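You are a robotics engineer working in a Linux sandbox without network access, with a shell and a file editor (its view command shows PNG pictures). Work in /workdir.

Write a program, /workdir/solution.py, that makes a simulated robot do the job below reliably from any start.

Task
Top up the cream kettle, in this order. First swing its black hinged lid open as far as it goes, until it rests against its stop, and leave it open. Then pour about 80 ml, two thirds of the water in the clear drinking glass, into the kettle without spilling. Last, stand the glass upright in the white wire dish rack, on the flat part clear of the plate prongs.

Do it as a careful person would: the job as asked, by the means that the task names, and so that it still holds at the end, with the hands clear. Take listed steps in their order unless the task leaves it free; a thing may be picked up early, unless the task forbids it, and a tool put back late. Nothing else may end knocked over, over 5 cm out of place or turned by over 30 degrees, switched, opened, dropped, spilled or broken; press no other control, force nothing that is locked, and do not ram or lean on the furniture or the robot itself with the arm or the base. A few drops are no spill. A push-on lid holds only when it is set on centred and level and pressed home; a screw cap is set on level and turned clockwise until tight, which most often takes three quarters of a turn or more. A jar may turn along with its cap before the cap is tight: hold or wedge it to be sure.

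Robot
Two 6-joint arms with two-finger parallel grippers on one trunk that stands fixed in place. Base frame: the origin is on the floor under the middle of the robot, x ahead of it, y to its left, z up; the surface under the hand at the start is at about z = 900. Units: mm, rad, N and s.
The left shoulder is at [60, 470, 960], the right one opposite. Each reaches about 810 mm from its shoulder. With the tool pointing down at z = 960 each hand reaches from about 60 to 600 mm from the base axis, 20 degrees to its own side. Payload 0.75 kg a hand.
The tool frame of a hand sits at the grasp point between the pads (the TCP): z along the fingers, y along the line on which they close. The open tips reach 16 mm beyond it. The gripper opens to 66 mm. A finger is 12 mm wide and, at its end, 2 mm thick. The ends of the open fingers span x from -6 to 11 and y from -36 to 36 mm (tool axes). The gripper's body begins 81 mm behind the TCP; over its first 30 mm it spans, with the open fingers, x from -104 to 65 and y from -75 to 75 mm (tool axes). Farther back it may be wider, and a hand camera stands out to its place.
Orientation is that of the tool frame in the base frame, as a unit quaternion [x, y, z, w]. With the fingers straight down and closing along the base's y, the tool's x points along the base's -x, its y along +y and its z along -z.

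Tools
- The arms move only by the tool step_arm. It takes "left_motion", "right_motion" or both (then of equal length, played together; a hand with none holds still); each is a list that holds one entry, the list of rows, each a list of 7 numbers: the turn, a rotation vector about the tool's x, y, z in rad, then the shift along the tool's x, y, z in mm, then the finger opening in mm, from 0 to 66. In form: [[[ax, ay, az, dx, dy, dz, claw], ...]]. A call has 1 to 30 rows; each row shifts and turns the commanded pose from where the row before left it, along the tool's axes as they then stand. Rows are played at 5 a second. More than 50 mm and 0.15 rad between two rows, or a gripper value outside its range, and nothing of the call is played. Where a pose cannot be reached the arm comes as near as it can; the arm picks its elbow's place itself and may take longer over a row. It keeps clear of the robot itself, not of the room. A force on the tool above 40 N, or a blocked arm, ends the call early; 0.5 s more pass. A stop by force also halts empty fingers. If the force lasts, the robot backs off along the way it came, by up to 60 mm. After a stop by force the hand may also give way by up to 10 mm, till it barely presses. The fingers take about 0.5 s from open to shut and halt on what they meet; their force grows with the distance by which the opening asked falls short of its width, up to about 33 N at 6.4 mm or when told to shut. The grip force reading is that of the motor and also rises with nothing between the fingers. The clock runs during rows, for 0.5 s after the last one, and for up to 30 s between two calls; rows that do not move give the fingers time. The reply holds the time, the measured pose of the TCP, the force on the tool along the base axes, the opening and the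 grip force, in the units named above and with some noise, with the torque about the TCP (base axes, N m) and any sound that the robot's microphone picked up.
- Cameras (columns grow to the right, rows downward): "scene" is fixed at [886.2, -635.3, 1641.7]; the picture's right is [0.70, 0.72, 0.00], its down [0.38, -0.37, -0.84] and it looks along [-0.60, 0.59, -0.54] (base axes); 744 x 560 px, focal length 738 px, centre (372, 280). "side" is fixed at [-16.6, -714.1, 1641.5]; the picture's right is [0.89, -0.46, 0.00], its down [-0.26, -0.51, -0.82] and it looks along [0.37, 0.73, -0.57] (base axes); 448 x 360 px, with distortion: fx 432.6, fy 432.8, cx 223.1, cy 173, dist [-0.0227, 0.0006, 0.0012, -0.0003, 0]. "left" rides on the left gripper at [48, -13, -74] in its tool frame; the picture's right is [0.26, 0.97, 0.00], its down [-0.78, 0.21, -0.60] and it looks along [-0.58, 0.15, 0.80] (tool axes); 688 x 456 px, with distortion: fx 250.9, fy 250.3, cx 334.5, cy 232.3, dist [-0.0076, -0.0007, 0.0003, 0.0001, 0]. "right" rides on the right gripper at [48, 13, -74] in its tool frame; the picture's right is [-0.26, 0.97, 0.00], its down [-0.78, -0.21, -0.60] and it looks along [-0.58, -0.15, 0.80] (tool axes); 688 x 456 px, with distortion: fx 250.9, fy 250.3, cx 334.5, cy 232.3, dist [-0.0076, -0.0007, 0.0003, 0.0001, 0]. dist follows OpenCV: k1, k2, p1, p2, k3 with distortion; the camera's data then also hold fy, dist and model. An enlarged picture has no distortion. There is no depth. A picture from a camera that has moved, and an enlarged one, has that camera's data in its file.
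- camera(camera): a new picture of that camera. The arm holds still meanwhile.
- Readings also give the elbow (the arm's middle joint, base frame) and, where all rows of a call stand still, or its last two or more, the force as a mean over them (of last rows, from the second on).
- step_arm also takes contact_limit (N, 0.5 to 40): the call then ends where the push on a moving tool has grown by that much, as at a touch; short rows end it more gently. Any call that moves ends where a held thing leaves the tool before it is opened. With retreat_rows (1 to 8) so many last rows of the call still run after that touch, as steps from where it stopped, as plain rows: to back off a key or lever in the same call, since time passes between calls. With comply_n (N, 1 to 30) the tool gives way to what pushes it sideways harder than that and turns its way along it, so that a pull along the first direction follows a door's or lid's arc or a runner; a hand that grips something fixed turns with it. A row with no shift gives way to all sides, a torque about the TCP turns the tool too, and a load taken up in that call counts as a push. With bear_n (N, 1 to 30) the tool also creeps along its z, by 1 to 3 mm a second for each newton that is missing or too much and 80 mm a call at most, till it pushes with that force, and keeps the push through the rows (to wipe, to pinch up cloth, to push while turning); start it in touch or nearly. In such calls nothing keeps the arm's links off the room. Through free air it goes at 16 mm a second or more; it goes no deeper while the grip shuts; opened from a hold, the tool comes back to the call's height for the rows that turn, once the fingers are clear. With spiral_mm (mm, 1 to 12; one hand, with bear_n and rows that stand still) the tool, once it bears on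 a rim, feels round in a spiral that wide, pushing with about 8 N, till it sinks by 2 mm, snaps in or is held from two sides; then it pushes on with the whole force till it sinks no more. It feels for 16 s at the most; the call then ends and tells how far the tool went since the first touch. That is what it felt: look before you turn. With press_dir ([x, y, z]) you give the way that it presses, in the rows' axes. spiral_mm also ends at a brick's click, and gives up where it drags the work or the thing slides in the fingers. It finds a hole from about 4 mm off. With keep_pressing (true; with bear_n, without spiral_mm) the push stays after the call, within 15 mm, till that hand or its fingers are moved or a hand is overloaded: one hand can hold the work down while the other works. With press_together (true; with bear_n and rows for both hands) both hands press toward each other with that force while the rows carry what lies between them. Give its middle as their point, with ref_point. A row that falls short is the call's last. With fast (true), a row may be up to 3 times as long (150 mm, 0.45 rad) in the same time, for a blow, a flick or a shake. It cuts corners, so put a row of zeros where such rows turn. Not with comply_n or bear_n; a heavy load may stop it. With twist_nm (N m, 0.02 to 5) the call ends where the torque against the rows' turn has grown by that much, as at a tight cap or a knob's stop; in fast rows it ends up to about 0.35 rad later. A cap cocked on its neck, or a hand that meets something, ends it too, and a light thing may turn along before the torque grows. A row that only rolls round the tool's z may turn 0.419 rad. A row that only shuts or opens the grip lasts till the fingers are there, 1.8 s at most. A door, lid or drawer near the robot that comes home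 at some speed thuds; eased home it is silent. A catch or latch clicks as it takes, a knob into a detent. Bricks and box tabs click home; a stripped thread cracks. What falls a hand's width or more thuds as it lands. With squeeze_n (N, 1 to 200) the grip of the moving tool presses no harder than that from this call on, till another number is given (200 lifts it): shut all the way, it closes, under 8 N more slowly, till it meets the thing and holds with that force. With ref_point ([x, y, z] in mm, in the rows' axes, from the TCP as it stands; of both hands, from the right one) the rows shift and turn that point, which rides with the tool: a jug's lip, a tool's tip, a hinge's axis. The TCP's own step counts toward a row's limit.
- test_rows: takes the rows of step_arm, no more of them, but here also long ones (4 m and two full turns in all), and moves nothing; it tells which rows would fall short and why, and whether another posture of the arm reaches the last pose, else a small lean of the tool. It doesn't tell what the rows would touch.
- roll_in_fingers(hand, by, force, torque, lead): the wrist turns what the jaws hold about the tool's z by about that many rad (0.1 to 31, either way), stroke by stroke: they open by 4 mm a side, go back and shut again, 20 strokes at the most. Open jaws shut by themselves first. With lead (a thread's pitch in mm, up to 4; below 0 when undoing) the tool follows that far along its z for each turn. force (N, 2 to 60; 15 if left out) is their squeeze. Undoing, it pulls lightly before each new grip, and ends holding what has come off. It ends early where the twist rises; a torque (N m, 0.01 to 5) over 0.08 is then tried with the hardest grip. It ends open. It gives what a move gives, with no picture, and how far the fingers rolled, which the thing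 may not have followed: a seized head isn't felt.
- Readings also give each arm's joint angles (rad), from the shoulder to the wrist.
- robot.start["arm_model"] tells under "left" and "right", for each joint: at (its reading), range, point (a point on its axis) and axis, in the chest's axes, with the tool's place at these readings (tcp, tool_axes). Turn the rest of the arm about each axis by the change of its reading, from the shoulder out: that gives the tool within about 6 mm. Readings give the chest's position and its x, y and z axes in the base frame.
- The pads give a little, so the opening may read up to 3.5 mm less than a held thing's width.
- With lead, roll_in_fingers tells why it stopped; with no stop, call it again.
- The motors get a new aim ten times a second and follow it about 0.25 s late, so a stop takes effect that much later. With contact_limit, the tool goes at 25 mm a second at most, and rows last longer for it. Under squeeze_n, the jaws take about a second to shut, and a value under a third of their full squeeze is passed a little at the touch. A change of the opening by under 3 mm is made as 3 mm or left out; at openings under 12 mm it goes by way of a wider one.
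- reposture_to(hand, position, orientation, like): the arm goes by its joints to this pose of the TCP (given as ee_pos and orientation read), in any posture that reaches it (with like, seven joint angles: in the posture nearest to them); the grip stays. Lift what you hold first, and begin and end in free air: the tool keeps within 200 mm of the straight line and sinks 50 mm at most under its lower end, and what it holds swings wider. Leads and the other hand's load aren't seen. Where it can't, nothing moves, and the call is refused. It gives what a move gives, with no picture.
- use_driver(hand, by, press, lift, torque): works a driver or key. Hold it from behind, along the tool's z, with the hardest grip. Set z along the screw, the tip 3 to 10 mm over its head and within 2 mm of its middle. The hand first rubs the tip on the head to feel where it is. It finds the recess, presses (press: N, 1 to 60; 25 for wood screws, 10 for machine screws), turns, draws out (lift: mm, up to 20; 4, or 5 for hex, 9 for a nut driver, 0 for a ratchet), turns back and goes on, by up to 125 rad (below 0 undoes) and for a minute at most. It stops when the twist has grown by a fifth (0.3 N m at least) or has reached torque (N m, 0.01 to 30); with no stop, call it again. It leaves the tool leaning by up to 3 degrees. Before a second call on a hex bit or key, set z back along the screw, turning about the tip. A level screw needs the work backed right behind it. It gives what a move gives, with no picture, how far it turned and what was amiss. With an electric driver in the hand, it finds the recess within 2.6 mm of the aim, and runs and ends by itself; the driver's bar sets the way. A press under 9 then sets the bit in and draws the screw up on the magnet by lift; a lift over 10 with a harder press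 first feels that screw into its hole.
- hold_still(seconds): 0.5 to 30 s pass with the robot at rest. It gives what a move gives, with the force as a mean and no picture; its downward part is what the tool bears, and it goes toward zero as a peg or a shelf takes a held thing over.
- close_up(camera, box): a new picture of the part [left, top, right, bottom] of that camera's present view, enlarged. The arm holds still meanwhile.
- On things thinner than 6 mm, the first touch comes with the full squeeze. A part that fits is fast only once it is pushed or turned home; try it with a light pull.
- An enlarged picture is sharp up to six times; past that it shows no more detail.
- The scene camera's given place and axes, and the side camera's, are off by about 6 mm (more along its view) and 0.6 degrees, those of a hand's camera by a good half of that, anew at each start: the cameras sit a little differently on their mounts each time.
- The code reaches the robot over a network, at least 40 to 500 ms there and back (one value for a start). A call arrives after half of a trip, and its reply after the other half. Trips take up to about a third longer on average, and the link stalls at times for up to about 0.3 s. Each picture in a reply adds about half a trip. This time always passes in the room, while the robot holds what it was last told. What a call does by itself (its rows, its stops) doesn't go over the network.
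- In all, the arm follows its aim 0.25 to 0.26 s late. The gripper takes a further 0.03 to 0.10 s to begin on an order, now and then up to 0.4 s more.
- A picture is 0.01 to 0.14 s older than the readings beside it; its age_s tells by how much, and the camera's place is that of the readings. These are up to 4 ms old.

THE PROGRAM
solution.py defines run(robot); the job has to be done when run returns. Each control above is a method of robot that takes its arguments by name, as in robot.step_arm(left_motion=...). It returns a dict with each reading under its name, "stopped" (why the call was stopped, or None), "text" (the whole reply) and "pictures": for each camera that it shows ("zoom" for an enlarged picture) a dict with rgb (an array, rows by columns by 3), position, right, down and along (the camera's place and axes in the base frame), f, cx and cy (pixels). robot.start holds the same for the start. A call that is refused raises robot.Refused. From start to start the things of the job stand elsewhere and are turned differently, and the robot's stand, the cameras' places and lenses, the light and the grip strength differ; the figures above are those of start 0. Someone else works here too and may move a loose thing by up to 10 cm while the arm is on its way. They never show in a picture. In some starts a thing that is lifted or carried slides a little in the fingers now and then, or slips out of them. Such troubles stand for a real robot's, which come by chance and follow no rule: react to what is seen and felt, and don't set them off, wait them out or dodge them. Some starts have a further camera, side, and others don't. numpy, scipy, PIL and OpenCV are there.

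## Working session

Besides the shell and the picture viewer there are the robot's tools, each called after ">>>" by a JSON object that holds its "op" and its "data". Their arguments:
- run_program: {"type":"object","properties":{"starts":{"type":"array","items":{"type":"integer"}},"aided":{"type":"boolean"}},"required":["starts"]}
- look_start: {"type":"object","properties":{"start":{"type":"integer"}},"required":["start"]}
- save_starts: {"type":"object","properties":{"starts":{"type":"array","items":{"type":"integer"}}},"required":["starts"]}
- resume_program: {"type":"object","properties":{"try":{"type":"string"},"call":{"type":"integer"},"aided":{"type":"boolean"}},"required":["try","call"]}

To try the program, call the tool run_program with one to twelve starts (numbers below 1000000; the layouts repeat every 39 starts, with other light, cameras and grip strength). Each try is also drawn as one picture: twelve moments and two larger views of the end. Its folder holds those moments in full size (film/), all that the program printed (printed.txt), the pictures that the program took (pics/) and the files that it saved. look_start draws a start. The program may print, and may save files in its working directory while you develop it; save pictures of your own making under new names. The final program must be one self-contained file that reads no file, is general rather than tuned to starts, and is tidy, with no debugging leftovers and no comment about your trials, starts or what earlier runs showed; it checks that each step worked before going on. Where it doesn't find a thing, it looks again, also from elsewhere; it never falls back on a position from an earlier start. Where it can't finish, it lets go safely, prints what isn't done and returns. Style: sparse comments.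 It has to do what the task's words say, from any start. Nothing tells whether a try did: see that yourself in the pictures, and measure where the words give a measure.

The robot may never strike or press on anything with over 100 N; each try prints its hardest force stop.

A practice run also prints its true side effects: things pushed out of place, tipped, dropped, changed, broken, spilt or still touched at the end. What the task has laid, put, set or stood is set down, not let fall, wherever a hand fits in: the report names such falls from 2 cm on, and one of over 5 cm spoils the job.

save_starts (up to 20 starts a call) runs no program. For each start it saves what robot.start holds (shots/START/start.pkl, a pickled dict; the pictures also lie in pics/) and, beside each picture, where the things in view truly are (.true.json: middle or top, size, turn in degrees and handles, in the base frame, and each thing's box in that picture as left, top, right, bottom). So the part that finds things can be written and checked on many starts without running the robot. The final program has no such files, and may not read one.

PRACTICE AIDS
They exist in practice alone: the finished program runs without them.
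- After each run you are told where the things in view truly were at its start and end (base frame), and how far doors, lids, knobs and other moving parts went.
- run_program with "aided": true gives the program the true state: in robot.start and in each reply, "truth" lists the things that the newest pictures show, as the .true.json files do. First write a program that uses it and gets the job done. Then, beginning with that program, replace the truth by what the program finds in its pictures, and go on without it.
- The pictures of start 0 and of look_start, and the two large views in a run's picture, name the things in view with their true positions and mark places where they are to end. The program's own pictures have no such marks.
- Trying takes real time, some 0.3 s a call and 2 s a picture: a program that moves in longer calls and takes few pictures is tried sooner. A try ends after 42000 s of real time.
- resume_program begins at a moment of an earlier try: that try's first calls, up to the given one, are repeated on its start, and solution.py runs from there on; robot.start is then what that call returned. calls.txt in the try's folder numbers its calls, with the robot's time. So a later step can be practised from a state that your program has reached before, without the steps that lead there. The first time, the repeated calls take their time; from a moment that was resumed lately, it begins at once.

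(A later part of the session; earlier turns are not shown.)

```bash
cd /workdir; cat src/5_plan.py src/6_rig.py
```

```text
# ---------------------------------------------------------------- planning

OPEN, KNOB_GAP = 66.0, 50.0
CUPBOARD = 450.0, 1500.0  # wall cupboards may hang beyond this x and z
EVERYTHING = ("counter", "kettle", "lid", "glass", "rack")


def all_but(*names):
    return [name for name in EVERYTHING if name not in names]


def clearance(world, side, q, opening, things=EVERYTHING, load=None, swing=None, first=0):
    """Least distance between the arm and the things; with `swing`, the fingertips hold the lid at those angles."""
    centres, radii = world.balls(side, q, opening, load)
    first = first if swing is None else 6
    centres, radii = centres[..., first:, :], radii[first:]
    gap = outside(CUPBOARD[0] - centres[..., 0], CUPBOARD[1] - centres[..., 2])
    if "counter" in things:
        gap = np.minimum(gap, centres[..., 2] - COUNTER)
    for name, distance in (("kettle", kettle_distance), ("glass", glass_distance), ("rack", rack_distance)):
        if name in things and name in world.known:
            gap = np.minimum(gap, distance(place(inv(world.pose(name)), centres)))
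    if "lid" in things and "kettle" in world.known:
        p = place(inv(world.pose("kettle")), centres)
        gap = np.minimum(gap, lid_distance(p, world["lid"][0]) if swing is None else lid_distance(p, swing[:, None], False) + 12)
    return (gap - radii).min(-1)


def ease(q):
    """How far paths of joint angles stay from the joints' ends and from sudden wrist turns, in rad."""
    return np.minimum(joint_room(q).min(-1), 1.2 - abs(np.diff(q, axis=-2)).max((-1, -2), initial=0))


def ranked(q, cost, room, wanted, count=6):
    """Costs and indices of the paths that the arm can follow without touching anything, best first."""
    cost = np.where(ease(q) > 0, cost + 40 * np.clip(0.25 - ease(q), 0, None), np.inf)
    order, found = np.argsort(cost)[:np.isfinite(cost).sum()], []
    for k in range(0, len(order), 50):
        batch = order[k:k + 50]
        if len(found) >= count and cost[batch[0]] > found[count - 1][0]:
            break
        gap = room(batch)
        total = cost[batch] + 40 * np.clip(1 - gap / wanted, 0, None) ** 2
        found = sorted(found + list(zip(total[gap > 0], batch[gap > 0])))
    return found[:count]


def between(a, b, n):
    """Poses on the straight way from a to b."""
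    t = np.linspace(0, 1, n)[:, None]
    T = a @ twist(t * untwist(inv(a) @ b) * [1, 1, 1, 0, 0, 0])
    T[:, :3, 3] = a[:3, 3] + t * (b[:3, 3] - a[:3, 3])
    return T


def chain(corners, n, join=np.linspace):
    return np.concatenate([join(a, b, n) for a, b in zip(corners, corners[1:])])


def arms_apart(world, side, q, opening, other_q, other_opening):
    a, a_radii = world.balls(side, q, opening)
    b, b_radii = world.balls(OTHER[side], other_q, other_opening)
    squares = (a * a).sum(-1)[..., None] + (b * b).sum(-1)[..., None, :] - 2 * a @ np.swapaxes(b, -1, -2)
    return (np.sqrt(abs(squares)) - a_radii[:, None] - b_radii).min((-1, -2))


def polar(side, T):
    """A pose as seen from the shoulder: its turn, then its distance, bearing and height."""
    yaw = bearing(T[:3, 3] - SHOULDER[side])
    return untwist(spin(2, -yaw) @ shift(-SHOULDER[side]) @ T) + yaw * np.eye(6)[4]


def from_polar(side, s):
    return shift(SHOULDER[side]) @ spin(2, s[..., 4]) @ twist(s * [1, 1, 1, 1, 0, 1])


def plan_route(world, side, start, goal, opening, load, other):
    """Joint path between two postures: by the joints with an empty hand, round the shoulder with the glass upright."""
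    if load is None:
        a, b, jolt = start, goal, np.array([0.1, 0.12, 0.15, 0.1, 0.1, 0.1])
        leans = grid([0, 0.15, 0.3, 0.5, 0.8], [0, 0.15, 0.3, 0.5, 0.8])
        c, d = (end - lean[:, None] * np.eye(6)[1] for end, lean in zip((a, b), leans.T))
    else:
        a, b = (polar(side, world.tool(side, q) @ load) for q in (start, goal))
        jolt = np.array([0, 0, 0.15, 30, 0.06, 25])
        rise, *pulls = grid([0, 40, 90, 150, 210], [-60, 0, 70, 140], [-60, 0, 70, 140]).T
        c, d = (vec(*end[:3], end[3] - pull, end[4], max(a[5], b[5]) + rise) for end, pull in zip((a, b), pulls))
    corners = np.array(np.broadcast_arrays(a, c, (c + d) / 2, d, b))

    def free(q):
        return np.minimum(clearance(world, side, q, opening, load=load), arms_apart(world, side, q, opening, other.q, other.opening))

    def room(q):
        """The ends may lie close to something; in between the path has to keep its distance."""
        tips = forward(side, q)[..., :3, 3]
        allowed = np.minimum(*[free(end) - 3 + 0.2 * norm(tips - tips[:, [k]]) for end, k in ((start, 0), (goal, -1))])
        return (free(q) + np.clip(30 - allowed, 0, None)).min(-1) - 15

    random = np.random.default_rng(0)
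    for _ in range(12):
        q = chain(corners, 10).swapaxes(0, 1)
        if load is not None:
            q = world.joints(side, from_polar(side, q) @ inv(load))
        easy = ease(q) - min(joint_room(start) - 0.05, 0)
        gap = 100 * easy - 100
        gap[easy > 0] = room(q[easy > 0])
        order = np.argsort(abs(np.diff(q, axis=1)).sum(1) @ [2, 2, 2, 0.5, 0.5, 0.5]
                           + 40 * np.clip(0.25 - easy, 0, None) + 60 * np.clip(1 - gap / 20, 0, None) ** 2)
        if gap[order[0]] > 8:
            break
        corners = np.tile(corners[:, order[:4]], (1, 15, 1))
        corners[1:-1, 4:] += jolt * random.normal(size=(3, 56, 6))
    return q[order[0]] if gap[order[0]] > 0 else None


def plan_lookout(world, side, start, point, distance, pitch, roll):
    """A posture near `start` from which the hand's camera sees a point, past the kettle."""
    options = grid(rad(np.arange(-90, 91, 15)), rad([-12, 0, 12, 24]), rad([-20, 0, 20]), [0.8, 1, 1.25, 1.5])
    tools = aim(point, bearing(point - SHOULDER[side]) + options[:, 0], pitch + options[:, 1], roll + options[:, 2])
    tools = tools @ shift(-distance * options[:, 3:] * EZ)
    q = world.joints(side, tools)[:, None]
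    cost = abs(options[:, :3]) @ [1, 6, 3] + 8 * abs(options[:, 3] - 1) + 0.3 * abs(q[:, 0] - start).sum(1)
    if "kettle" in world.known and norm((point - world.pose("kettle")[:3, 3])[:2]) > 60:
        p = place(inv(world.pose("kettle")), np.linspace(point, place(tools, np.array([[48, 0, -74.0]]))[:, 0], 20))
        cost += np.clip(45 - np.minimum(kettle_distance(p), lid_distance(p, world["lid"][0])).min(0), 0, None)
    best = ranked(q, cost, lambda i: np.minimum(clearance(world, side, q[i, 0], OPEN) - 25, tools[i, 2, 3] - COUNTER - 170), 30)
    return q[best[0][1], 0] if best else None


def knob_path(world, grip, share, angles):
    """Tool poses on the knob; the tool turns by a `share` of the lid's angle and the knob pivots by the rest."""
    knob = place(lid_pose(angles), KNOB[None])[..., 0, :]
    return world.pose("kettle") @ shift(knob) @ spin(1, share * np.asarray(angles)) @ grip


def plan_lid(world, side):
    """Costs, grips on the knob and shares of the turn with which this arm can swing the lid open."""
    options = grid(rad(np.arange(0, 360, 10)), rad(np.arange(15, 76, 10)), [0.3, 0.65, 1])
    grips = aim([0, 0, 0], options[:, 0], options[:, 1]) @ shift(-6 * EZ)
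    angles = np.linspace(world["lid"][0], LID_OPEN + rad(4), 8)
    swing = knob_path(world, grips[:, None], options[:, 2:], angles)
    q = world.joints(side, np.concatenate([swing[:, :1] @ shift(-90 * EZ), swing, swing[:, -1:] @ shift(-50 * EZ)], 1))
    cost = 4 * (1 - options[:, 2]) + 3 * abs(options[:, 1] - rad(40)) + 0.5 * abs(np.diff(q, axis=1)).sum((1, 2))
    angles = np.r_[angles[0], angles, angles[-1]]
    best = ranked(q, cost, lambda i: clearance(world, side, q[i], KNOB_GAP, swing=angles).min(-1), 22, 60)
    return [(cost, grips[i], options[i, 2]) for cost, i in best]


def plan_press(world, side):
    """Costs and tool poses, in the kettle's frame, that lay the shut fingers on the rim beside the spout."""
    options = grid([1, -1], rad(np.arange(-120, 11, 10)), rad(np.arange(15, 46, 7.5)))
    rests = aim(SPOUT_RIM * vec(1, options[:, 0], 1), options[:, 0] * options[:, 1], options[:, 2]) @ shift([-11, 0, -3])
    q = world.joints(side, shift(np.array([[70], [35], [0]]) * EZ) @ (world.pose("kettle") @ rests)[:, None])
    tips = place(rests, np.array([[0, 0, 16.0], [8, 0, 16]]))
    cost = (8 * abs(options[:, 2] - rad(22)) + 3 * abs(options[:, 1] + rad(70)) + abs(q[:, 0, 3])
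            + np.clip(tips[..., 0].max(1) + 8 - LID_CUT, 0, None))
    best = ranked(q, cost, lambda i: clearance(world, side, q[i], 0, first=12).min(-1), 10, 30)
    return [(cost, rests[i]) for cost, i in best]


def plan_opening(world):
    """The arm for the knob, its grip and share of the turn, and the other hand's rest on the rim."""
    best = np.inf, None
    for side in SHOULDER:
        swings, rests = plan_lid(world, side), plan_press(world, OTHER[side])
        for (cost, grip, share), (extra, rest) in sorted(itertools.product(swings, rests), key=lambda p: p[0][0] + p[1][0])[:400]:
            if cost + extra > best[0]:
                break
            path = knob_path(world, grip, share, np.linspace(0, LID_OPEN, 4))
            q = world.joints(side, np.concatenate([path[:1] @ shift(-60 * EZ), path]))
            pressing = world.joints(OTHER[side], shift(np.array([[[0]], [[40]]]) * EZ) @ world.pose("kettle") @ rest)
            gap = arms_apart(world, side, q, KNOB_GAP, pressing, 0).min()
            cost += extra + 40 * np.clip(1 - gap / 12, 0, None) ** 2
            if gap > 0 and cost < best[0]:
                best = cost, (side, grip, share, rest)
    return best


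def glass_grip(pitch, height):
    """Tool pose on the glass, in the frame of the glass."""
    return aim(np.asarray(height)[..., None] * EZ, 0, pitch) @ shift(3 * EZ)


CARRY_GRIPS = [(0, glass_grip(rad(pitch), height)) for pitch, height in ((25, 58), (38, 75), (50, 90))]


def plan_stand(world, side, spot, grip):
    """Costs and poses of the upright glass at a spot, turned so that this hand can take it there or leave it."""
    stands = shift(spot) @ spin(2, bearing(spot - SHOULDER[side]) + rad(np.arange(-75, 76, 5)))
    tools = (stands @ grip)[:, None]
    lift = shift(np.linspace(0, 120, 7)[:, None] * EZ) @ tools
    q = world.joints(side, np.concatenate([tools @ shift(np.linspace(-100, -20, 5)[:, None] * EZ), lift], 1))

    def room(i):
        return np.minimum(clearance(world, side, q[i, :6], OPEN, all_but("glass")).min(-1),
                          clearance(world, side, q[i, 5:], OPEN, all_but("glass", "counter"), inv(grip)).min(-1))

    cost = 2 * abs(np.diff(q, axis=1)).sum((1, 2)) + 2 * abs(q[:, 5, 3])
    return [(cost, stands[i]) for cost, i in ranked(q, cost, room, 25)]


def pour_path(world, pour, tilts, onset):
    """Poses of the glass as it tilts over the kettle's rim; water runs from the tilt `onset` on.

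    `pour` holds the hand's heading, the direction of the pour and some extra height.
    """
    heading, direction, extra = (np.asarray(v)[..., None] for v in np.moveaxis(pour, -1, 0))
    running = np.clip(tilts, onset - rad(3), rad(72))
    drop = (17 + 38 * np.cos(running)) / np.sin(running)
    back = np.maximum(22, 60 - (drop * np.sin(tilts) - 17) / np.maximum(np.cos(tilts), 0.1)) + 20 * np.clip(1 - tilts / running, 0, 1)
    lip = world.pose("kettle")[:3, 3] + (KETTLE_TOP + drop + extra)[..., None] * EZ - back[..., None] * compass(direction)
    return shift(lip) @ spin(2, direction) @ spin(1, tilts) @ shift([-RIM_R, 0, -GLASS_H]) @ spin(2, heading - direction)


def plan_pour(world, side, load, onset, tilts):
    """Costs and parameters of the pours that this arm can make."""
    options = grid(rad(np.arange(-70, 71, 10)), rad(np.r_[-135:-40:15, 45:140:15]), [0, 8, 18, 30, 45])
    heading = bearing(world.pose("kettle")[:3, 3] - SHOULDER[side]) + options[:, 0]
    pours = vec(heading, heading + options[:, 1], options[:, 2])
    q = world.joints(side, pour_path(world, pours, np.linspace(0, max(tilts), 9), onset) @ inv(load))
    cost = 0.3 * options[:, 2] + 4 * abs(np.cos(options[:, 1])) + 0.5 * abs(np.diff(q, axis=1)).sum((1, 2)) + abs(q[:, 0, 3])
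    best = ranked(q, cost, lambda i: clearance(world, side, q[i], 58, all_but("glass"), load).min(-1) - 4, 14)
    return [(cost, pours[i]) for cost, i in best[:8]]


def rack_path(world, berth, heights):
    """Poses of the glass above a place in the rack, leaning back while it is high.

    `berth` holds x and y in the rack's frame, the hand's heading and the lean.
    """
    x, y, heading, lean = (np.asarray(v)[..., None] for v in np.moveaxis(berth, -1, 0))
    foot = shift(vec(x, y, RACK_FLOOR + heights) - 0.3 * np.clip(heights - 70, 0, None)[..., None] * compass(heading))
    return world.pose("rack") @ foot @ spin(2, heading) @ spin(1, -lean * np.clip((heights - 40) / 90, 0, 1))


def plan_berth(world, load):
    """Costs and places between two wires of the rack's flat part where the left hand can leave the glass."""
    bays = [(a + b) / 2 for a, b in zip(RACK_WIRES, RACK_WIRES[1:]) if b - a < 35]
    facing = bearing(world.pose("rack")[:3, 3] - SHOULDER["left"]) - world["rack"][2]
    berths = grid([-80, -70, -60], bays, facing + rad(np.arange(-50, 61, 10)), rad([0, 15]))
    tools = rack_path(world, berths, np.linspace(130, 0, 6)) @ inv(load)
    q = world.joints("left", np.concatenate([tools, tools[:, -1:] @ shift(np.array([[-25], [-50]]) * EZ)], 1))
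    cost = (0.1 * abs(berths[:, 0] + 75) + 0.01 * abs(berths[:, 1]) + 8 * berths[:, 3]
            + 0.5 * abs(np.diff(q, axis=1)).sum((1, 2)) + abs(q[:, 0, 3]))

    def room(i):
        return np.minimum(clearance(world, "left", q[i], OPEN, all_but("glass")).min(-1),
                          clearance(world, "left", q[i, :4], OPEN, all_but("glass"), load).min(-1) + 6) - 3

    return [(cost, berths[i]) for cost, i in ranked(q, cost, room, 18)[:8]]


def cheapest(options):
    return min(options, key=lambda option: option[0], default=(np.inf, None))


def grip_options(world, side, purpose):
    """Costs of the grips with which this arm can pour (`purpose` holds the tilts) or fill the rack."""
    if purpose == "rack":
        shapes = ((60, 80), (50, 80), (55, 85), (45, 85), (45, 90), (50, 90), (55, 90), (42, 95), (48, 95))
        grips = [glass_grip(rad(pitch), height) for pitch, height in shapes]
        costs = [cheapest(plan_berth(world, inv(grip)))[0] + 0.6 * (grip[2, 3] - 77) for grip in grips]
    else:
        grips = [glass_grip(rad(pitch), height) for pitch, height in ((15, 63), (20, 59), (25, 58), (32, 58))]
        costs = [cheapest(plan_pour(world, side, inv(grip), *purpose))[0] for grip in grips]
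    return [(cost, grip) for cost, grip in zip(costs, grips) if cost < np.inf]


def plan_take(world, side, spot, grips):
    """Cost, and the grip and the glass's pose, for the best way to take the glass at a spot."""
    return cheapest((cost + extra, (grip, stand)) for cost, grip in grips for extra, stand in plan_stand(world, side, spot, grip)[:1])


def plan_spot(world, spots, users):
    """Cost and place for the glass that suits all `users`, each an arm with its grips; the first spot is preferred."""
    best = np.inf, None
    for spot in sorted(spots, key=lambda spot: norm(spot - spots[0])):
        cost = 0.01 * norm(spot - spots[0]) + 4 * (spot is not spots[0])
        for side, grips in users:
            if cost < best[0]:
                cost += plan_take(world, side, spot, grips)[0]
        best = cheapest([best, (cost, spot)])
    return best


# ---------------------------------------------------------------- driving the robot

FREE, CARRY, SLOW = 30.0, 20.0, 7.0  # paces in mm a row
SOFTNESS = rad([0, 0.13, 0.09, 0.5, 0.3, 0.4])  # per N m of weight
SLACK, SLACK_UNDER_LOAD = rad([0.13, 0.52, 0.35, 0.12, 0.13, 0.12]), rad([0, 0.06, 0, 0, 0, 0])


class Arm:
    """Readings and command of one arm. Its joints sag and stick, so the command has to lead them."""

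    def __init__(self, side, reply):
        self.side, self.claw = side, OPEN
        self.read(reply)
        self.command, self.in_step = self.pose, False
        self.mount = inv(self.pose) @ camera_pose(reply["pictures"][side])
        self.home = self.q
        self.trim, self.slack, self.payload = np.zeros(6), SLACK, 0.0

    def read(self, reply):
        self.angles, self.opening = reply[self.side + "_joint angles"], reply[self.side + "_gripper_width"]
        self.pose = shift(reply[self.side + "_ee_pos"])
        self.pose[:3, :3] = Rotation.from_quat(reply[self.side + "_orientation"]).as_matrix()
        self.q = inverse(self.side, self.pose)

    def lead(self, q, push=0.0):
        """The command that brings the joints to q when they move in the directions `push`."""
        elbow, wrist, tool = links(self.side, q + np.vstack([np.zeros(6), 1e-3 * np.eye(6)]))
        hand = place(tool, np.array([[-10, 0, -120.0]]))[:, 0]
        energy = 9.8 * (elbow + 0.9 * wrist + 1.1 * hand + self.payload * tool[:, :3, 3])[:, 2]
        torque = energy[0] - energy[1:]
        return forward(self.side, q + self.trim - SOFTNESS * torque + push * (self.slack + SLACK_UNDER_LOAD * abs(torque)))

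    def learn(self, error, push):
        self.trim = np.clip(self.trim + 0.5 * error, -0.03, 0.03)
        self.slack = np.clip(self.slack + 0.3 * error * push, 0.3 * SLACK, 2.5 * SLACK)


class Rig:
    """The robot together with what is known of its surroundings."""

    def __init__(self, robot):
        self.robot, self.world = robot, World()
        self.arms = {side: Arm(side, robot.start) for side in SHOULDER}

    def read(self, reply):
        for arm in self.arms.values():
            arm.read(reply)
        return reply

    def tool(self, side):
        return self.world.tool(side, self.arms[side].q)

    def load(self, side):
        return self.world.load() if self.world.hand == side else None

    def play(self, side, commands):
        arm, rows = self.arms[side], []
        for command in commands:
            step = untwist(inv(arm.command) @ command)
            way = between(arm.command, command, 2 + int(max(norm(step[:3]) / 0.14, norm(step[3:]) / 45)))
            rows += [[*map(float, row), arm.claw] for row in untwist(inv(way[:-1]) @ way[1:])]
            arm.command = command
        for k in range(0, len(rows), 30):
            reply = self.read(self.robot.step_arm(**{side + "_motion": [rows[k:k + 30]]}))
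            if reply["stopped"]:
                for each in self.arms.values():
                    each.command, each.in_step = each.pose, False
                raise Trouble(f"the {side} arm was stopped ({reply['stopped']})")

    def follow(self, side, path):
        """Play joint angles, one set a row; returns the directions in which the joints last moved."""
        arm, commands = self.arms[side], []
        last, push = arm.q, np.zeros(6)
        for q in path:
            last, push = q, np.clip(push + (q - last) / rad(0.15), -1, 1)
            commands.append(arm.lead(q, push))
        self.play(side, commands)
        if self.miss(side, last) > 35:
            arm.command, arm.in_step = arm.pose, False
            raise Trouble(f"the {side} arm did not get where it was sent")
        return push

    def go(self, side, path, pace, learn=True):
        """Follow joint angles, starting and ending softly."""
        arm = self.arms[side]
        path = np.vstack([arm.q, path])
        poses = forward(side, path)
        steps = untwist(inv(poses[:-1]) @ poses[1:])
        length = np.r_[0, np.cumsum(np.maximum(norm(steps[:, 3:]), 260 * norm(steps[:, :3])) + 1e-6)]
        parts = int(np.ceil(1.5 * length[-1] / pace / 26))
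        t = np.linspace(0, 1, 2 + int(1.5 * length[-1] / pace / parts))[1:]
        for k in range(parts):
            along = (k + np.r_[t * t * (3 - 2 * t), 1, 1]) / parts * length[-1]
            push = self.follow(side, vec(*[np.interp(along, length, c) for c in path.T]))
        error = path[-1] - arm.q
        if abs(error).max() > rad(2):
            arm.in_step = arm.in_step and not learn
        elif learn:
            arm.learn(error, push)

    def miss(self, side, q):
        error = untwist(inv(self.arms[side].pose) @ forward(side, q))
        return max(norm(error[3:]), 150 * norm(error[:3]))

    def glide(self, side, poses, pace, learn=True):
        """Move the tool straight from one true pose to the next."""
        self.go(side, self.world.joints(side, chain([self.tool(side), *poses], 5, between)[1:]), pace, learn)

    def settle(self, side, pose, within=1.2):
        q = self.world.joints(side, pose)
        for _ in range(5):
            if self.miss(side, q) > within:
                self.go(side, q, SLOW)

    def resync(self, side):
        """Rows build on the robot's own last command; this makes it known again."""
        arm = self.arms[side]
        arm.trim, arm.in_step = np.zeros(6), True
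        arm.command = arm.lead(arm.q)
        self.read(self.robot.reposture_to(hand=side, position=arm.command[:3, 3].tolist(), like=arm.angles,
                                          orientation=Rotation.from_matrix(arm.command[:3, :3]).as_quat().tolist()))

    def travel(self, side, goal):
        """Go to a posture through free air."""
        arm = self.arms[side]
        if not arm.in_step:
            self.resync(side)
        route = plan_route(self.world, side, arm.q, goal, arm.opening, self.load(side), self.arms[OTHER[side]])
        if route is None:
            raise Trouble(f"no free way for the {side} arm")
        self.go(side, route, FREE if self.world.hand != side else CARRY)
        if not arm.in_step:
            self.resync(side)
            self.go(side, goal, SLOW)

    def relax(self, side):
        """Stop pushing."""
        self.play(side, [self.arms[side].lead(self.arms[side].q)] * 2)

    def grip(self, side, claw):
        arm = self.arms[side]
        arm.claw = claw
        self.play(side, [arm.command] * 5)
        return arm.opening

    def view(self, camera, picture):
        joints = {side: arm.q for side, arm in self.arms.items()}
        if camera in self.arms:
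            joints[camera] = inverse(camera, camera_pose(picture) @ inv(self.arms[camera].mount))
        return View(camera, picture, joints, {side: arm.opening for side, arm in self.arms.items()})

    def shoot(self, camera, point=None, radius=None):
        """A new view, enlarged round a point if one is given."""
        if point is None:
            return self.view(camera, self.robot.camera(camera=camera)["pictures"][camera])
        whole = dict(self.robot.start["pictures"][camera])
        size = np.array(whole["rgb"].shape[1::-1])
        if camera in self.arms:
            eye = self.tool(camera) @ self.arms[camera].mount @ twist(self.world[camera + " lens"])
        else:
            eye = camera_pose(whole) @ twist(self.world[camera])
        p = place(inv(eye), np.array([point]))[0]
        half = size * np.clip(whole["f"] * radius / max(p[2], 1) / size[1], 1 / 12, 1 / 2)
        middle = np.clip([whole["cx"], whole["cy"]] + whole["f"] * p[:2] / max(p[2], 1), half, size - half)
        box = [int(round(v)) for v in (*(middle - half), *(middle + half))]
        return self.view(camera, self.robot.close_up(camera=camera, box=box)["pictures"]["zoom"])
```

```bash
cd /workdir; sed -n 1,260p src/7_job.py
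```

```text
# ---------------------------------------------------------------- the job

THINGS = ("rack", "kettle", "lid", "glass", "fingers")
WANTED_ML, WANTED_SHARE, LEEWAY_ML = 80.0, 2 / 3, 12.0
SLIDE = np.r_[rad([0.7, 6, 0.01]), 3, 0.5, 14]  # how the glass may slide in the fingers
SEARCH_POSTURES = [("left", [-0.71, -0.43, 1.29, 0.12, 1.9, -0.1]), ("right", [0.77, -0.35, 1.26, 0.09, 1.75, -0.15]),
                   ("left", [-0.9, -0.1, 0.95, 0.1, 1.9, 0.3]), ("left", [-0.3, -0.35, 1.2, 0, 1.9, -0.3]),
                   ("right", [1.1, -0.1, 0.95, 0, 1.85, 0])]


class Job(Rig):
    def __init__(self, robot):
        super().__init__(robot)
        self.fixed = [camera for camera in ("scene", "side") if camera in robot.start["pictures"]]
        self.spots = []  # where the glass may be set down
        self.doubts = set()  # what has to be searched for before the job goes on
        self.full = None  # the water in the glass before any was poured

    # ------------------------------------------------------------ looking

    def observe(self, view, names=THINGS):
        """Take in a picture; returns the things that it shows where they were thought to be."""
        world = self.world
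        present = world.known | {"body"} | ({"fingers"} if view.camera in self.arms and view.camera != world.hand else set())
        names = [name for name in names if name in present]
        if view.camera in self.arms:
            world.loosen(view.camera, 0.06 * SPREADS[view.camera])
        while names:
            fitted, shares = world.fitted(view, names)
            names = [name for name in shares if shares[name] > ENOUGH[name]]
            if len(names) == len(shares):
                self.world = fitted
                break
        return names

    def middle(self, name):
        if name == "held":
            return place(self.tool(self.world.hand) @ self.world.load(), 56 * EZ[None])[0]
        return self.world.pose(name)[:3, 3] + {"kettle": 140, "glass": 56, "rack": 60}[name] * EZ

    def close_up(self, camera, name):
        return self.shoot(camera, self.middle(name), {"kettle": 190, "rack": 260}.get(name, 80))

    def look_from(self, side, name, roll=0.0):
        """Bring a hand's camera over a thing; returns the picture, or None if it can't get there."""
        distance, pitch = (150, 58) if name == "glass" else (240, 42)
        point = self.middle(name)
        q = plan_lookout(self.world, side, self.arms[side].q, point, distance, rad(pitch), roll)
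        if q is None:
            return None
        self.travel(side, q)
        return self.shoot(side)

    def still_there(self, name, side):
        """Whether the hand's camera or a fixed one shows the thing at its known place."""
        if name in self.observe(self.shoot(side)):
            return True
        return any(name in self.observe(self.close_up(camera, name)) for camera in self.fixed)

    def check_kettle(self, side):
        if not self.still_there("kettle", side):
            self.doubts.add("kettle")
            raise Trouble("the kettle is not where it was")

    def search_views(self, missing):
        """Lists of pictures of the counter from ever more places, enlarged where the glass may be."""
        views = [self.shoot("scene")]
        for side, posture in SEARCH_POSTURES:
            if side != self.world.hand:
                self.park(OTHER[side])
                self.travel(side, np.array(posture))
                views = views[:1] + views[1:][-1:] + [self.shoot(side)]
                self.observe(views[-1])
                yield views
                for spot in likely_spots(self.world, views[-1], "glass", 0, 3):
                    if "glass" in missing:
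                        yield [self.shoot(side, spot + 56 * EZ, 110), *views]

    def find(self, *names):
        """Search the counter for things."""
        missing = list(names)
        self.world.known -= {*names, *(["lid"] if "kettle" in names else [])}
        if "glass" in names:
            self.world.floor = COUNTER
        for views in self.search_views(missing):
            for name in list(missing):
                for turn in rad([0, 180, 90, 270]) if name == "rack" else [0]:
                    world = located(self.world, views, "body" if name == "kettle" else name, turn)
                    if world is not None:
                        self.world = world
                        missing.remove(name)
                        break
            if not missing:
                break
        else:
            raise Trouble("could not find the " + " and the ".join(missing))
        if "kettle" in names:
            self.study_kettle(views[-1:])
        self.doubts -= set(names)

    def study_kettle(self, views):
        """Look at the kettle from both sides to tell where its handle is and how its lid stands."""
        for side in self.arms:
            if side != self.world.hand:
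                self.park(OTHER[side])
                for roll in (0.5, -0.5):
                    view = self.look_from(side, "kettle", roll)
                    if view is not None:
                        self.observe(view, ["rack", "body", "glass", "fingers"])
                        views.append(view)
        views.append(self.close_up("scene", "kettle"))
        self.world["kettle"][2] = best_angle(self.world, views, "kettle", rad(np.arange(0, 360, 5)), ["ends"])
        self.world.loosen("kettle", [0.5, 0.5, 0.06])
        for view in views[::-1]:
            self.observe(view, ["kettle"])
        self.read_lid(views)

    def read_lid(self, views):
        self.world.reset("lid", best_angle(self.world, views, "lid", rad(np.arange(0, 91, 3)), ["lid"]), [0.03])
        for view in views:
            self.observe(view, ["lid"])
        self.world.reset("lid", np.clip(self.world["lid"], 0, LID_OPEN))
        return self.world["lid"][0]

    def inspect_glass(self, side):
        """Look at the glass from above, searching for it if it is gone; returns the views that show it."""
        for _ in range(3):
            if "glass" not in self.world.known:
                self.find("glass")
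            self.world.loosen("glass", [2, 2])
            for eye in (side, OTHER[side]):
                self.park(OTHER[eye])
                whole = self.look_from(eye, "glass")
                if whole is not None:
                    self.observe(whole)
                    views = [self.close_up(camera, "glass") for camera in (eye, "scene")]
                    views = [view for view in views if self.observe(view, ["glass"])]
                    if views:
                        self.spots = bare_spots(self.world, [whole, self.shoot("scene")])
                        self.park(OTHER[side])
                        return views
                    break
            self.world.known.discard("glass")
        raise Trouble("could not get a clear view of the glass")

    def water(self):
        """How much water the standing glass holds."""
        readings = []
        for _ in range(3):
            readings += [water_level(self.world, view) for view in self.inspect_glass("left")]
            level, clarity = max(readings, key=lambda reading: reading[1])
            if clarity > 0.3:
                return volume_below(np.mean([z for z, c in readings if c > 0.6 * clarity and abs(z - level) < 4]) * EZ, 0)
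        raise Trouble("could not see the water in the glass")

    # ------------------------------------------------------------ handling

    def park(self, side):
        arm = self.arms[side]
        if side != self.world.hand and self.miss(side, arm.home) > 20:
            self.travel(side, arm.home)

    def back_off(self, side, distance):
        self.glide(side, [self.tool(side) @ shift(-distance * EZ)], 2 * SLOW)

    def reach(self, side, pose, within=1.2):
        self.glide(side, [pose], SLOW)
        self.settle(side, pose, within)

    def press_on(self, side, direction, limit):
        """Move in short steps until something stops the tool; returns whether it did."""
        start = self.tool(side)
        gone = 0.0
        for sent in np.arange(4, limit + 1, 4.0):
            self.glide(side, [shift(sent * direction) @ start], SLOW, False)
            before, gone = gone, (self.tool(side) - start)[:3, 3] @ direction
            if gone - before < 1.8 and sent - gone > 4.5:
                return True
        return False

    # ------------------------------------------------------------ the lid

    def open_lid(self):
        if not self.lid_is_open():
            self.doubts.add("lid")
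            self.swing_lid()
            self.review_lid()
            if not self.lid_is_open():
                raise Trouble("the lid did not stay open")

    def lid_is_open(self):
        return self.world["lid"][0] > LID_OPEN - rad(7)

    def review_lid(self):
        for side in ("right", "left"):
            self.park(side)
            self.grip(side, OPEN)
        self.world.known.discard("lid")
        self.world.loosen("kettle", [3, 3, 0.04])
        views = [self.close_up("scene", "kettle"), self.look_from("left", "kettle")]
        views = [view for view in views if view is not None]
        if sum("kettle" in self.observe(view) for view in views):
            self.read_lid(views)
        else:
            self.find("kettle")
        self.doubts -= {"kettle", "lid"}

    def swing_lid(self):
        """One hand holds the kettle down by its rim while the other takes the knob over."""
        plan = plan_opening(self.world)[1]
        if plan is None:
            raise Trouble("the knob is out of reach")
        side, grip, share, rest = plan
        helper, arm = OTHER[side], self.arms[side]

        def over_rim(height):
            return shift(height * EZ) @ self.world.pose("kettle") @ rest

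        def at_knob(angle, back=0):
            return knob_path(self.world, grip, share, angle) @ shift(-back * EZ)

        self.park(side)
        arm.claw, self.arms[helper].claw = KNOB_GAP, 0.0
        self.travel(helper, self.world.joints(helper, over_rim(60)))
        self.check_kettle(helper)
        try:
            self.reach(helper, over_rim(12))
            shut = self.world["lid"][0]
            self.travel(side, self.world.joints(side, at_knob(shut, 90)))
            self.check_kettle(side)
            if not self.press_on(helper, -EZ, 36):
                raise Trouble("the rim was not felt")
            touch = self.arms[helper].command
            self.play(helper, [shift(-depth * EZ) @ touch for depth in (5, 10, 15, 20, 25, 25)])
            self.world.loosen("kettle", [1.5, 1.5, 0.015])
            self.reach(side, at_knob(shut, 35))
            self.check_kettle(side)
            try:
                self.reach(side, at_knob(shut), 2)
                self.relax(side)
                if not 18 < self.grip(side, 0.0) < 27:
                    raise Trouble("the fingers missed the knob")
                self.pull_knob(side, at_knob, shut)
            finally:
                self.relax(side)
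                self.grip(side, 38.0)
                self.back_off(side, 60)
        finally:
            self.relax(helper)
            self.glide(helper, [shift(30 * EZ) @ self.tool(helper)], SLOW)
            self.park(side)

    def pull_knob(self, side, at_knob, shut):
        arm = self.arms[side]

        def swung():
            x, _, z = place(inv(self.world.pose("kettle")) @ self.tool(side), 6 * EZ[None])[0] - HINGE
            return np.arctan2(z, -x)

        def check():
```

```bash
cd /workdir; sed -n 261,520p src/7_job.py; cat dev/spy.py
```

```text
            if arm.opening < 14:
                raise Trouble("the knob slipped out of the fingers")

        start, command = swung(), arm.command
        upward = self.world.pose("kettle")[:3, :3] @ unit([0.2, 0, 1])
        for pull in range(8, 54, 5):
            self.play(side, [shift(pull * upward) @ command] * 2)
            check()
            if swung() - start > rad(4):
                break
        else:
            raise Trouble("the lid's catch does not give")
        self.relax(side)
        angle = shut + swung() - start
        for sent in rad([25, 45, 60, 70, 76, 79, 82, 85, 88, 91, 94]):
            if sent > angle:
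                self.glide(side, at_knob(np.linspace(angle, sent, 4)[1:]), SLOW, False)
                check()
                before, angle = angle, shut + swung() - start
                self.world.reset("lid", min(angle, LID_OPEN))
                if angle > rad(77) and angle - before < rad(1.3):
                    break
        self.world.reset("lid", LID_OPEN)

    # ------------------------------------------------------------ the glass

    def take(self, side, grips):
        """Pick the glass up with the best of these grips."""
        arm, doubted = self.arms[side], None
        for _ in range(6):
            self.inspect_glass(side)
            self.check_kettle(side)
            spot = self.world.pose("glass")[:3, 3]
            plan = plan_take(self.world, side, spot, grips)[1]
            if plan is None:
                raise Trouble(f"the {side} hand can't reach the glass")
            grip, stand = plan

            def at_glass(back):
                return shift(self.world.pose("glass")[:3, 3] - spot) @ stand @ grip @ shift(-back * EZ)

            # Where the low view is no good, a second look from above that finds the glass unmoved has to do.
            trusted = doubted is not None and norm(spot - doubted) < 4
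            arm.claw = OPEN
            self.travel(side, self.world.joints(side, at_glass(100)))
            for back in (50, 0):
                if not self.still_there("glass", side) and not trusted:
                    doubted = spot
                    break
                self.reach(side, at_glass(back), 1.2 if back else 2)
            else:
                if self.lift(side, at_glass(0), grip):
                    return self.check_kettle(side)
            self.glide(side, [at_glass(100)], 2 * SLOW)
        raise Trouble("could not pick up the glass")

    def lift(self, side, pose, grip):
        """Close the fingers on the glass and raise it; if it does not come along as gripped, let it stand."""
        world = self.world
        if self.miss(side, world.joints(side, pose)) > 4:
            return False
        self.relax(side)
        if 50 < self.grip(side, 0.0) < 62:
            world.hand, world.grip, self.arms[side].payload = side, inv(grip), 0.25
            world.reset("held")
            world.known.discard("glass")
            self.glide(side, [shift(35 * EZ) @ pose], SLOW)
            if self.check_hold(side) < 10:
                return True
            self.touch_down(side, 35)
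        self.drop_hold(side)
        return False

    def drop_hold(self, side):
        """Open the fingers; the glass is taken to stand below where it was held."""
        world, arm = self.world, self.arms[side]
        if world.hand == side:
            world.reset("glass", self.middle("held")[:2], [3, 3])
            world.known.discard("held")
            world.hand, world.grip, arm.payload = None, None, 0.0
            world.floor = COUNTER + RACK_FLOOR * (abs(self.place_in_rack()) < RACK_RAILS[0][:2]).all()
        self.relax(side)
        self.grip(side, OPEN)

    def place_in_rack(self):
        return (inv(self.world.pose("rack")) @ self.world.pose("glass"))[:2, 3]

    def check_hold(self, side):
        """See how the glass now lies in the fingers; returns how far it has slid since it was gripped."""
        if self.arms[side].opening < 45:
            raise Trouble("the glass slipped out of the fingers")
        self.world.loosen("held", SPREADS["held"])
        views = [self.close_up(camera, "held") for camera in self.fixed] + [self.shoot(side)]
        slid = self.world.copy()
        slid.loosen("held", SLIDE)
        trials = [held_in(self.world, views, 0.15)] + [held_in(slid, views[k:] + views[:k], 0) for k in range(len(views))]
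        self.world = max(trials, key=lambda trial: trial[0])[1]
        return norm(self.world["held"][3:])

    def touch_down(self, side, height):
        """Lower the glass, from at most that height, until it stands."""
        if not self.press_on(side, -EZ, height + 30):
            raise Trouble("the glass found nothing to stand on")

    def stand_glass(self, side, path, retreat):
        """Lower the glass along poses of it, the last of which is just above the floor, and let go of it."""
        self.travel(side, self.world.joints(side, path()[0] @ inv(self.world.load())))
        self.check_hold(side)
        self.observe(self.shoot(side))
        self.glide(side, path() @ inv(self.world.load()), 1.5 * SLOW)
        self.check_hold(side)
        self.settle(side, path()[-1] @ inv(self.world.load()))
        self.touch_down(side, 25)
        self.drop_hold(side)
        self.back_off(side, retreat)

    def set_down(self, side, next_user=()):
        """Stand the glass on the counter, where the next hand can take it."""
        grips = [(0, inv(self.world.load()))]
        spot = plan_spot(self.world, self.spots, [(side, grips), *next_user])[1]
        if spot is None:
            spot = plan_spot(self.world, self.spots, [(side, grips)])[1]
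        if spot is None:
            raise Trouble("no place to stand the glass")
        stand = plan_take(self.world, side, spot, grips)[1][1]
        self.stand_glass(side, lambda: shift(np.array([[45], [10]]) * EZ) @ stand, 95)

    def fetch(self, purpose, sides):
        """Pick the glass up with the hand that suits the purpose best, passing it on if that hand can't reach it."""
        if "glass" not in self.world.known:
            self.inspect_glass("left")
        world, spot = self.world, self.world.pose("glass")[:3, 3]
        grips = {side: grip_options(world, side, purpose) for side in sides}
        cost, side, relay = cheapest([(plan_take(world, side, spot, grips[side])[0] + 3 * (side == "right"), side, None) for side in sides])
        for user in sides:
            if grips[user] and cheapest(grips[user])[0] + 20 < cost:
                for mover in SHOULDER:
                    extra, plan = plan_take(world, mover, spot, CARRY_GRIPS)
                    if plan is not None:
                        users = [(mover, [(0, plan[0])]), (user, grips[user])]
                        total = 10 + 0.5 * extra + plan_spot(world, self.spots, users)[0]
                        cost, side, relay = cheapest([(cost, side, relay), (total, user, users[0])])
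        if cost == np.inf:
            raise Trouble("no arm can bring the glass there")
        if relay is not None:
            self.take(*relay)
            self.set_down(relay[0], [(side, grips[side])])
        self.take(side, grips[side])
        return side

    def top_up(self):
        self.open_lid()
        left = self.water()
        self.full = self.full or left
        keep = self.full - (WANTED_ML + WANTED_SHARE * self.full) / 2
        if left > keep + LEEWAY_ML:
            motion = pouring_tilts(left, keep)
            side = self.fetch(motion, list(SHOULDER))
            self.pour(side, *motion)
            self.set_down(side, [("left", grip_options(self.world, "left", "rack"))])
            left = self.water()
        print(f"Poured {self.full - left:.0f} of {self.full:.0f} ml.")
        if left > keep + LEEWAY_ML:
            raise Trouble("too little water ran out")

    def pour(self, side, onset, tilts):
        pour = cheapest(plan_pour(self.world, side, self.world.load(), onset, tilts))[1]
        if pour is None:
            raise Trouble("no way to tilt the glass over the kettle")

        def tools(tilts):
            return pour_path(self.world, pour, tilts, onset) @ inv(self.world.load())

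        def check():
            if self.check_hold(side) > 14:
                raise Trouble("the glass has slid in the fingers")
            self.check_kettle(side)

        lean = np.linspace(0, tilts[0], 8)
        self.travel(side, self.world.joints(side, tools(lean)[0]))
        check()
        try:
            self.glide(side, tools(lean), CARRY)
            check()
            self.settle(side, tools(tilts)[0], 2.5)
            self.follow(side, self.world.joints(side, tools(tilts[1:])))
        finally:
            if self.arms[side].opening > 45:
                now = np.arccos(min((self.tool(side) @ self.world.load())[2, 2], 1))
                self.glide(side, tools(np.linspace(now, 0, 8)[1:]), CARRY)

    def rack_glass(self):
        if self.world.floor == COUNTER:
            self.fetch("rack", ["left"])
            berth = cheapest(plan_berth(self.world, self.world.load()))[1]
            if berth is None:
                raise Trouble("no way into the rack")
            self.stand_glass("left", lambda: rack_path(self.world, berth, np.array([130, 100, 70, 40, 10.0])), 55)
        self.world.loosen("glass", [3, 3])
        if not self.still_there("glass", "left"):
            self.inspect_glass("left")
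        self.park("left")
        if self.world.floor == COUNTER or self.place_in_rack()[0] > -GLASS_R.max():
            raise Trouble("the glass does not stand on the flat part of the rack")

    # ------------------------------------------------------------ the whole job

    def survey(self):
        for side in self.arms:
            self.observe(self.view(side, self.robot.start["pictures"][side]), ["fingers"])
        self.find("rack", "kettle", "glass")

    def regroup(self):
        """After a mishap: see where things are, stand the glass down if it is still held, and clear the hands."""
        side = self.world.hand
        if side is not None and self.grip(side, 0.0) < 45:
            self.glide(side, [shift(40 * EZ) @ self.tool(side)], SLOW)
            self.drop_hold(side)
            self.park(side)
        if "kettle" in self.doubts:
            self.find("kettle")
        if self.world.hand is not None:
            self.set_down(side)
        if "lid" in self.doubts:
            self.review_lid()
        for side in self.arms:
            self.park(side)

    def persist(self, step, tries=6):
        """Repeat a step until it has worked; returns whether it did."""
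        for attempt in range(tries):
            try:
                if attempt:
                    self.regroup()
                step()
                return True
            except (Trouble, self.robot.Refused) as trouble:
                print("Setback:", trouble)
        return False


def run(robot):
    job = Job(robot)
    steps = [("find the kettle, the glass and the rack", job.survey), ("open the kettle's lid", job.open_lid),
             ("pour the water", job.top_up), ("stand the glass in the rack", job.rack_glass)]
    while steps and job.persist(steps[0][1]):
        steps.pop(0)
    if steps:
        job.doubts.clear()
        job.persist(job.regroup, 2)
        print("Not done:", "; ".join(name for name, _ in steps))


# ---- development logging
import pickle,time,traceback
np.set_printoptions(precision=1,suppress=True,linewidth=200)
VIEWS=[];LOG=[];OUT=open('log.txt','w')
class Spy:
    def __init__(s,robot): s.r=robot; s.start=robot.start; s.Refused=robot.Refused; s.truth={t['name']:t for t in robot.start.get('truth') or []}; s.n=0; s.calls=0; s.t=0
    def __getattr__(s,k):
        def f(**kw):
            r=getattr(s.r,k)(**kw); s.truth.update({t['name']:t for t in r.get('truth') or []}); s.calls+=1; s.t=r.get('time_s',s.t)
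            if k in('camera','close_up'): s.n+=1
            else:
                odd=[l for l in r['text'].split('\n') if l.strip() and not l.startswith(('left_','right_','time_s','chest','truth'))]
                if odd: log('REPLY',' | '.join(odd)[:300])
                if JOB: LOG.append((s.calls,k,list(kw)[0],{a:(x.command,x.trim,x.slack,r[a+'_ee_pos'],r[a+'_orientation'],r[a+'_wrist_force'],r[a+'_gripper_width']) for a,x in JOB[0].arms.items()},s.truth.get('drinking glass')))
            return r
        return f
SPY=None; JOB=[]
_init=Job.__init__
def init(self,r): _init(self,r); JOB.append(self)
Job.__init__=init
def log(*a): print(f'[{SPY.calls:3d} {SPY.t:4.0f}]',*[f'{x:.2f}' if isinstance(x,float) else x for x in a],file=OUT,flush=True)
def state(job):
    t=SPY.truth; w=job.world; o=[]
    if 'kettle' in t and 'kettle lid' in t:
        k=t['kettle']; a=rad(k['yaw']); o+=['K',(w['kettle'][:2]-(np.array(k['centre'][:2])-31*np.array([np.cos(a),np.sin(a)]))).round(),round(np.degrees(wrap(w['kettle'][2]-a))),'lid',t['kettle lid']['now'],round(np.degrees(w['lid'][0]))]
    if 'drinking glass' in t:
        g=t['drinking glass']
        if w.hand: G=job.tool(w.hand)@w.load(); o+=['H',job.middle('held')-g['centre'],'tilt',g['tilt'],round(np.degrees(np.arccos(G[2,2])),1),np.degrees(w['held'][:2]),w['held'][3:]]
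        else: o+=['G',w['glass']-g['centre'][:2],g['centre'],g['tilt']]
    return o
def traced(owner,name,show=lambda r:r):
    f=getattr(owner,name) if owner else globals()[name]
    def g(*a,**k):
        t=time.process_time()
        try: r=f(*a,**k)
        except Trouble as e: log(name,'TROUBLE',e); raise
        if name=='plan_pour' and not a[0].hand: return r
        log(name,*[x for x in a if isinstance(x,(str,int))],'->',show(r),f'cpu {time.process_time()-t:.0f}',*(state(a[0]) if owner and name not in('observe',) else [])); return r
    if owner: setattr(owner,name,g)
    else: globals()[name]=g
for n in 'find study_kettle read_lid review_lid regroup swing_lid pull_knob press_on water take lift drop_hold check_hold set_down fetch pour rack_glass grip resync'.split(): traced(Job,n)
traced(None,'water_level',lambda r:np.round(r,2).tolist()); traced(None,'bare_spots',len); traced(None,'located',lambda r:r is not None); traced(None,'plan_spot'); traced(None,'plan_opening',lambda r:(round(r[0]),r[1] and r[1][0],r[1] and r[1][2]))
traced(None,'grip_options',lambda r:[round(c) for c,_ in r])
_shoot=Rig.shoot
def shoot(self,*a):
    v=_shoot(self,*a); v.n=SPY.n; v.zoom=len(a)>1; return v
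Rig.shoot=shoot
_obs=Job.observe; _fit=World.fitted
def observe(self,view,names=THINGS):
    before=self.world.copy().__dict__; got=[]
    def fitted(w,*a):
        r=_fit(w,*a); got.append(r[1]); return r
    World.fitted=fitted
    try: r=_obs(self,view,names)
    finally: World.fitted=_fit
    n=getattr(view,'n',0); tag=traceback.extract_stack()[-2].name
    if n: VIEWS.append((n,tag,view.camera,view.joints,view.openings,before,dict(SPY.truth)))
    log('  see',n,view.camera+'*'*getattr(view,'zoom',0),tag,*[f'{k} {x:.2f}'+('' if k in r else '!') for k,x in (got[0] if got else {}).items()]); return r
Job.observe=observe
_held=held_in
def held_in(w,views,score):
    r=_held(w,views,score)
    if score:
        for v in views: VIEWS.append((v.n,'check_hold',v.camera,v.joints,v.openings,w.copy().__dict__,dict(SPY.truth)))
    print(f'{r[0]:.2f}{r[1]["held"][3:].round()}',end=' ',file=OUT); return r
_settle=Rig.settle
def settle(self,side,pose,within=1.2):
    n=SPY.calls; _settle(self,side,pose,within)
    if SPY.calls-n>2: log('  settle',side,SPY.calls-n,np.degrees(self.world.joints(side,pose)-self.arms[side].q),np.degrees(self.arms[side].trim),self.arms[side].slack/SLACK)
Rig.settle=settle
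traced(None,'plan_pour',lambda r:[(round(c),round(np.degrees(wrap(p[1]-p[0]))),int(p[2])) for c,p in r[:1]])
_run=run
def run(robot):
    global SPY
    SPY=Spy(robot); t=time.process_time()
    try: _run(SPY)
    finally: pickle.dump((LOG,VIEWS),open('log.pkl','wb')); log('cpu',time.process_time()-t)
```

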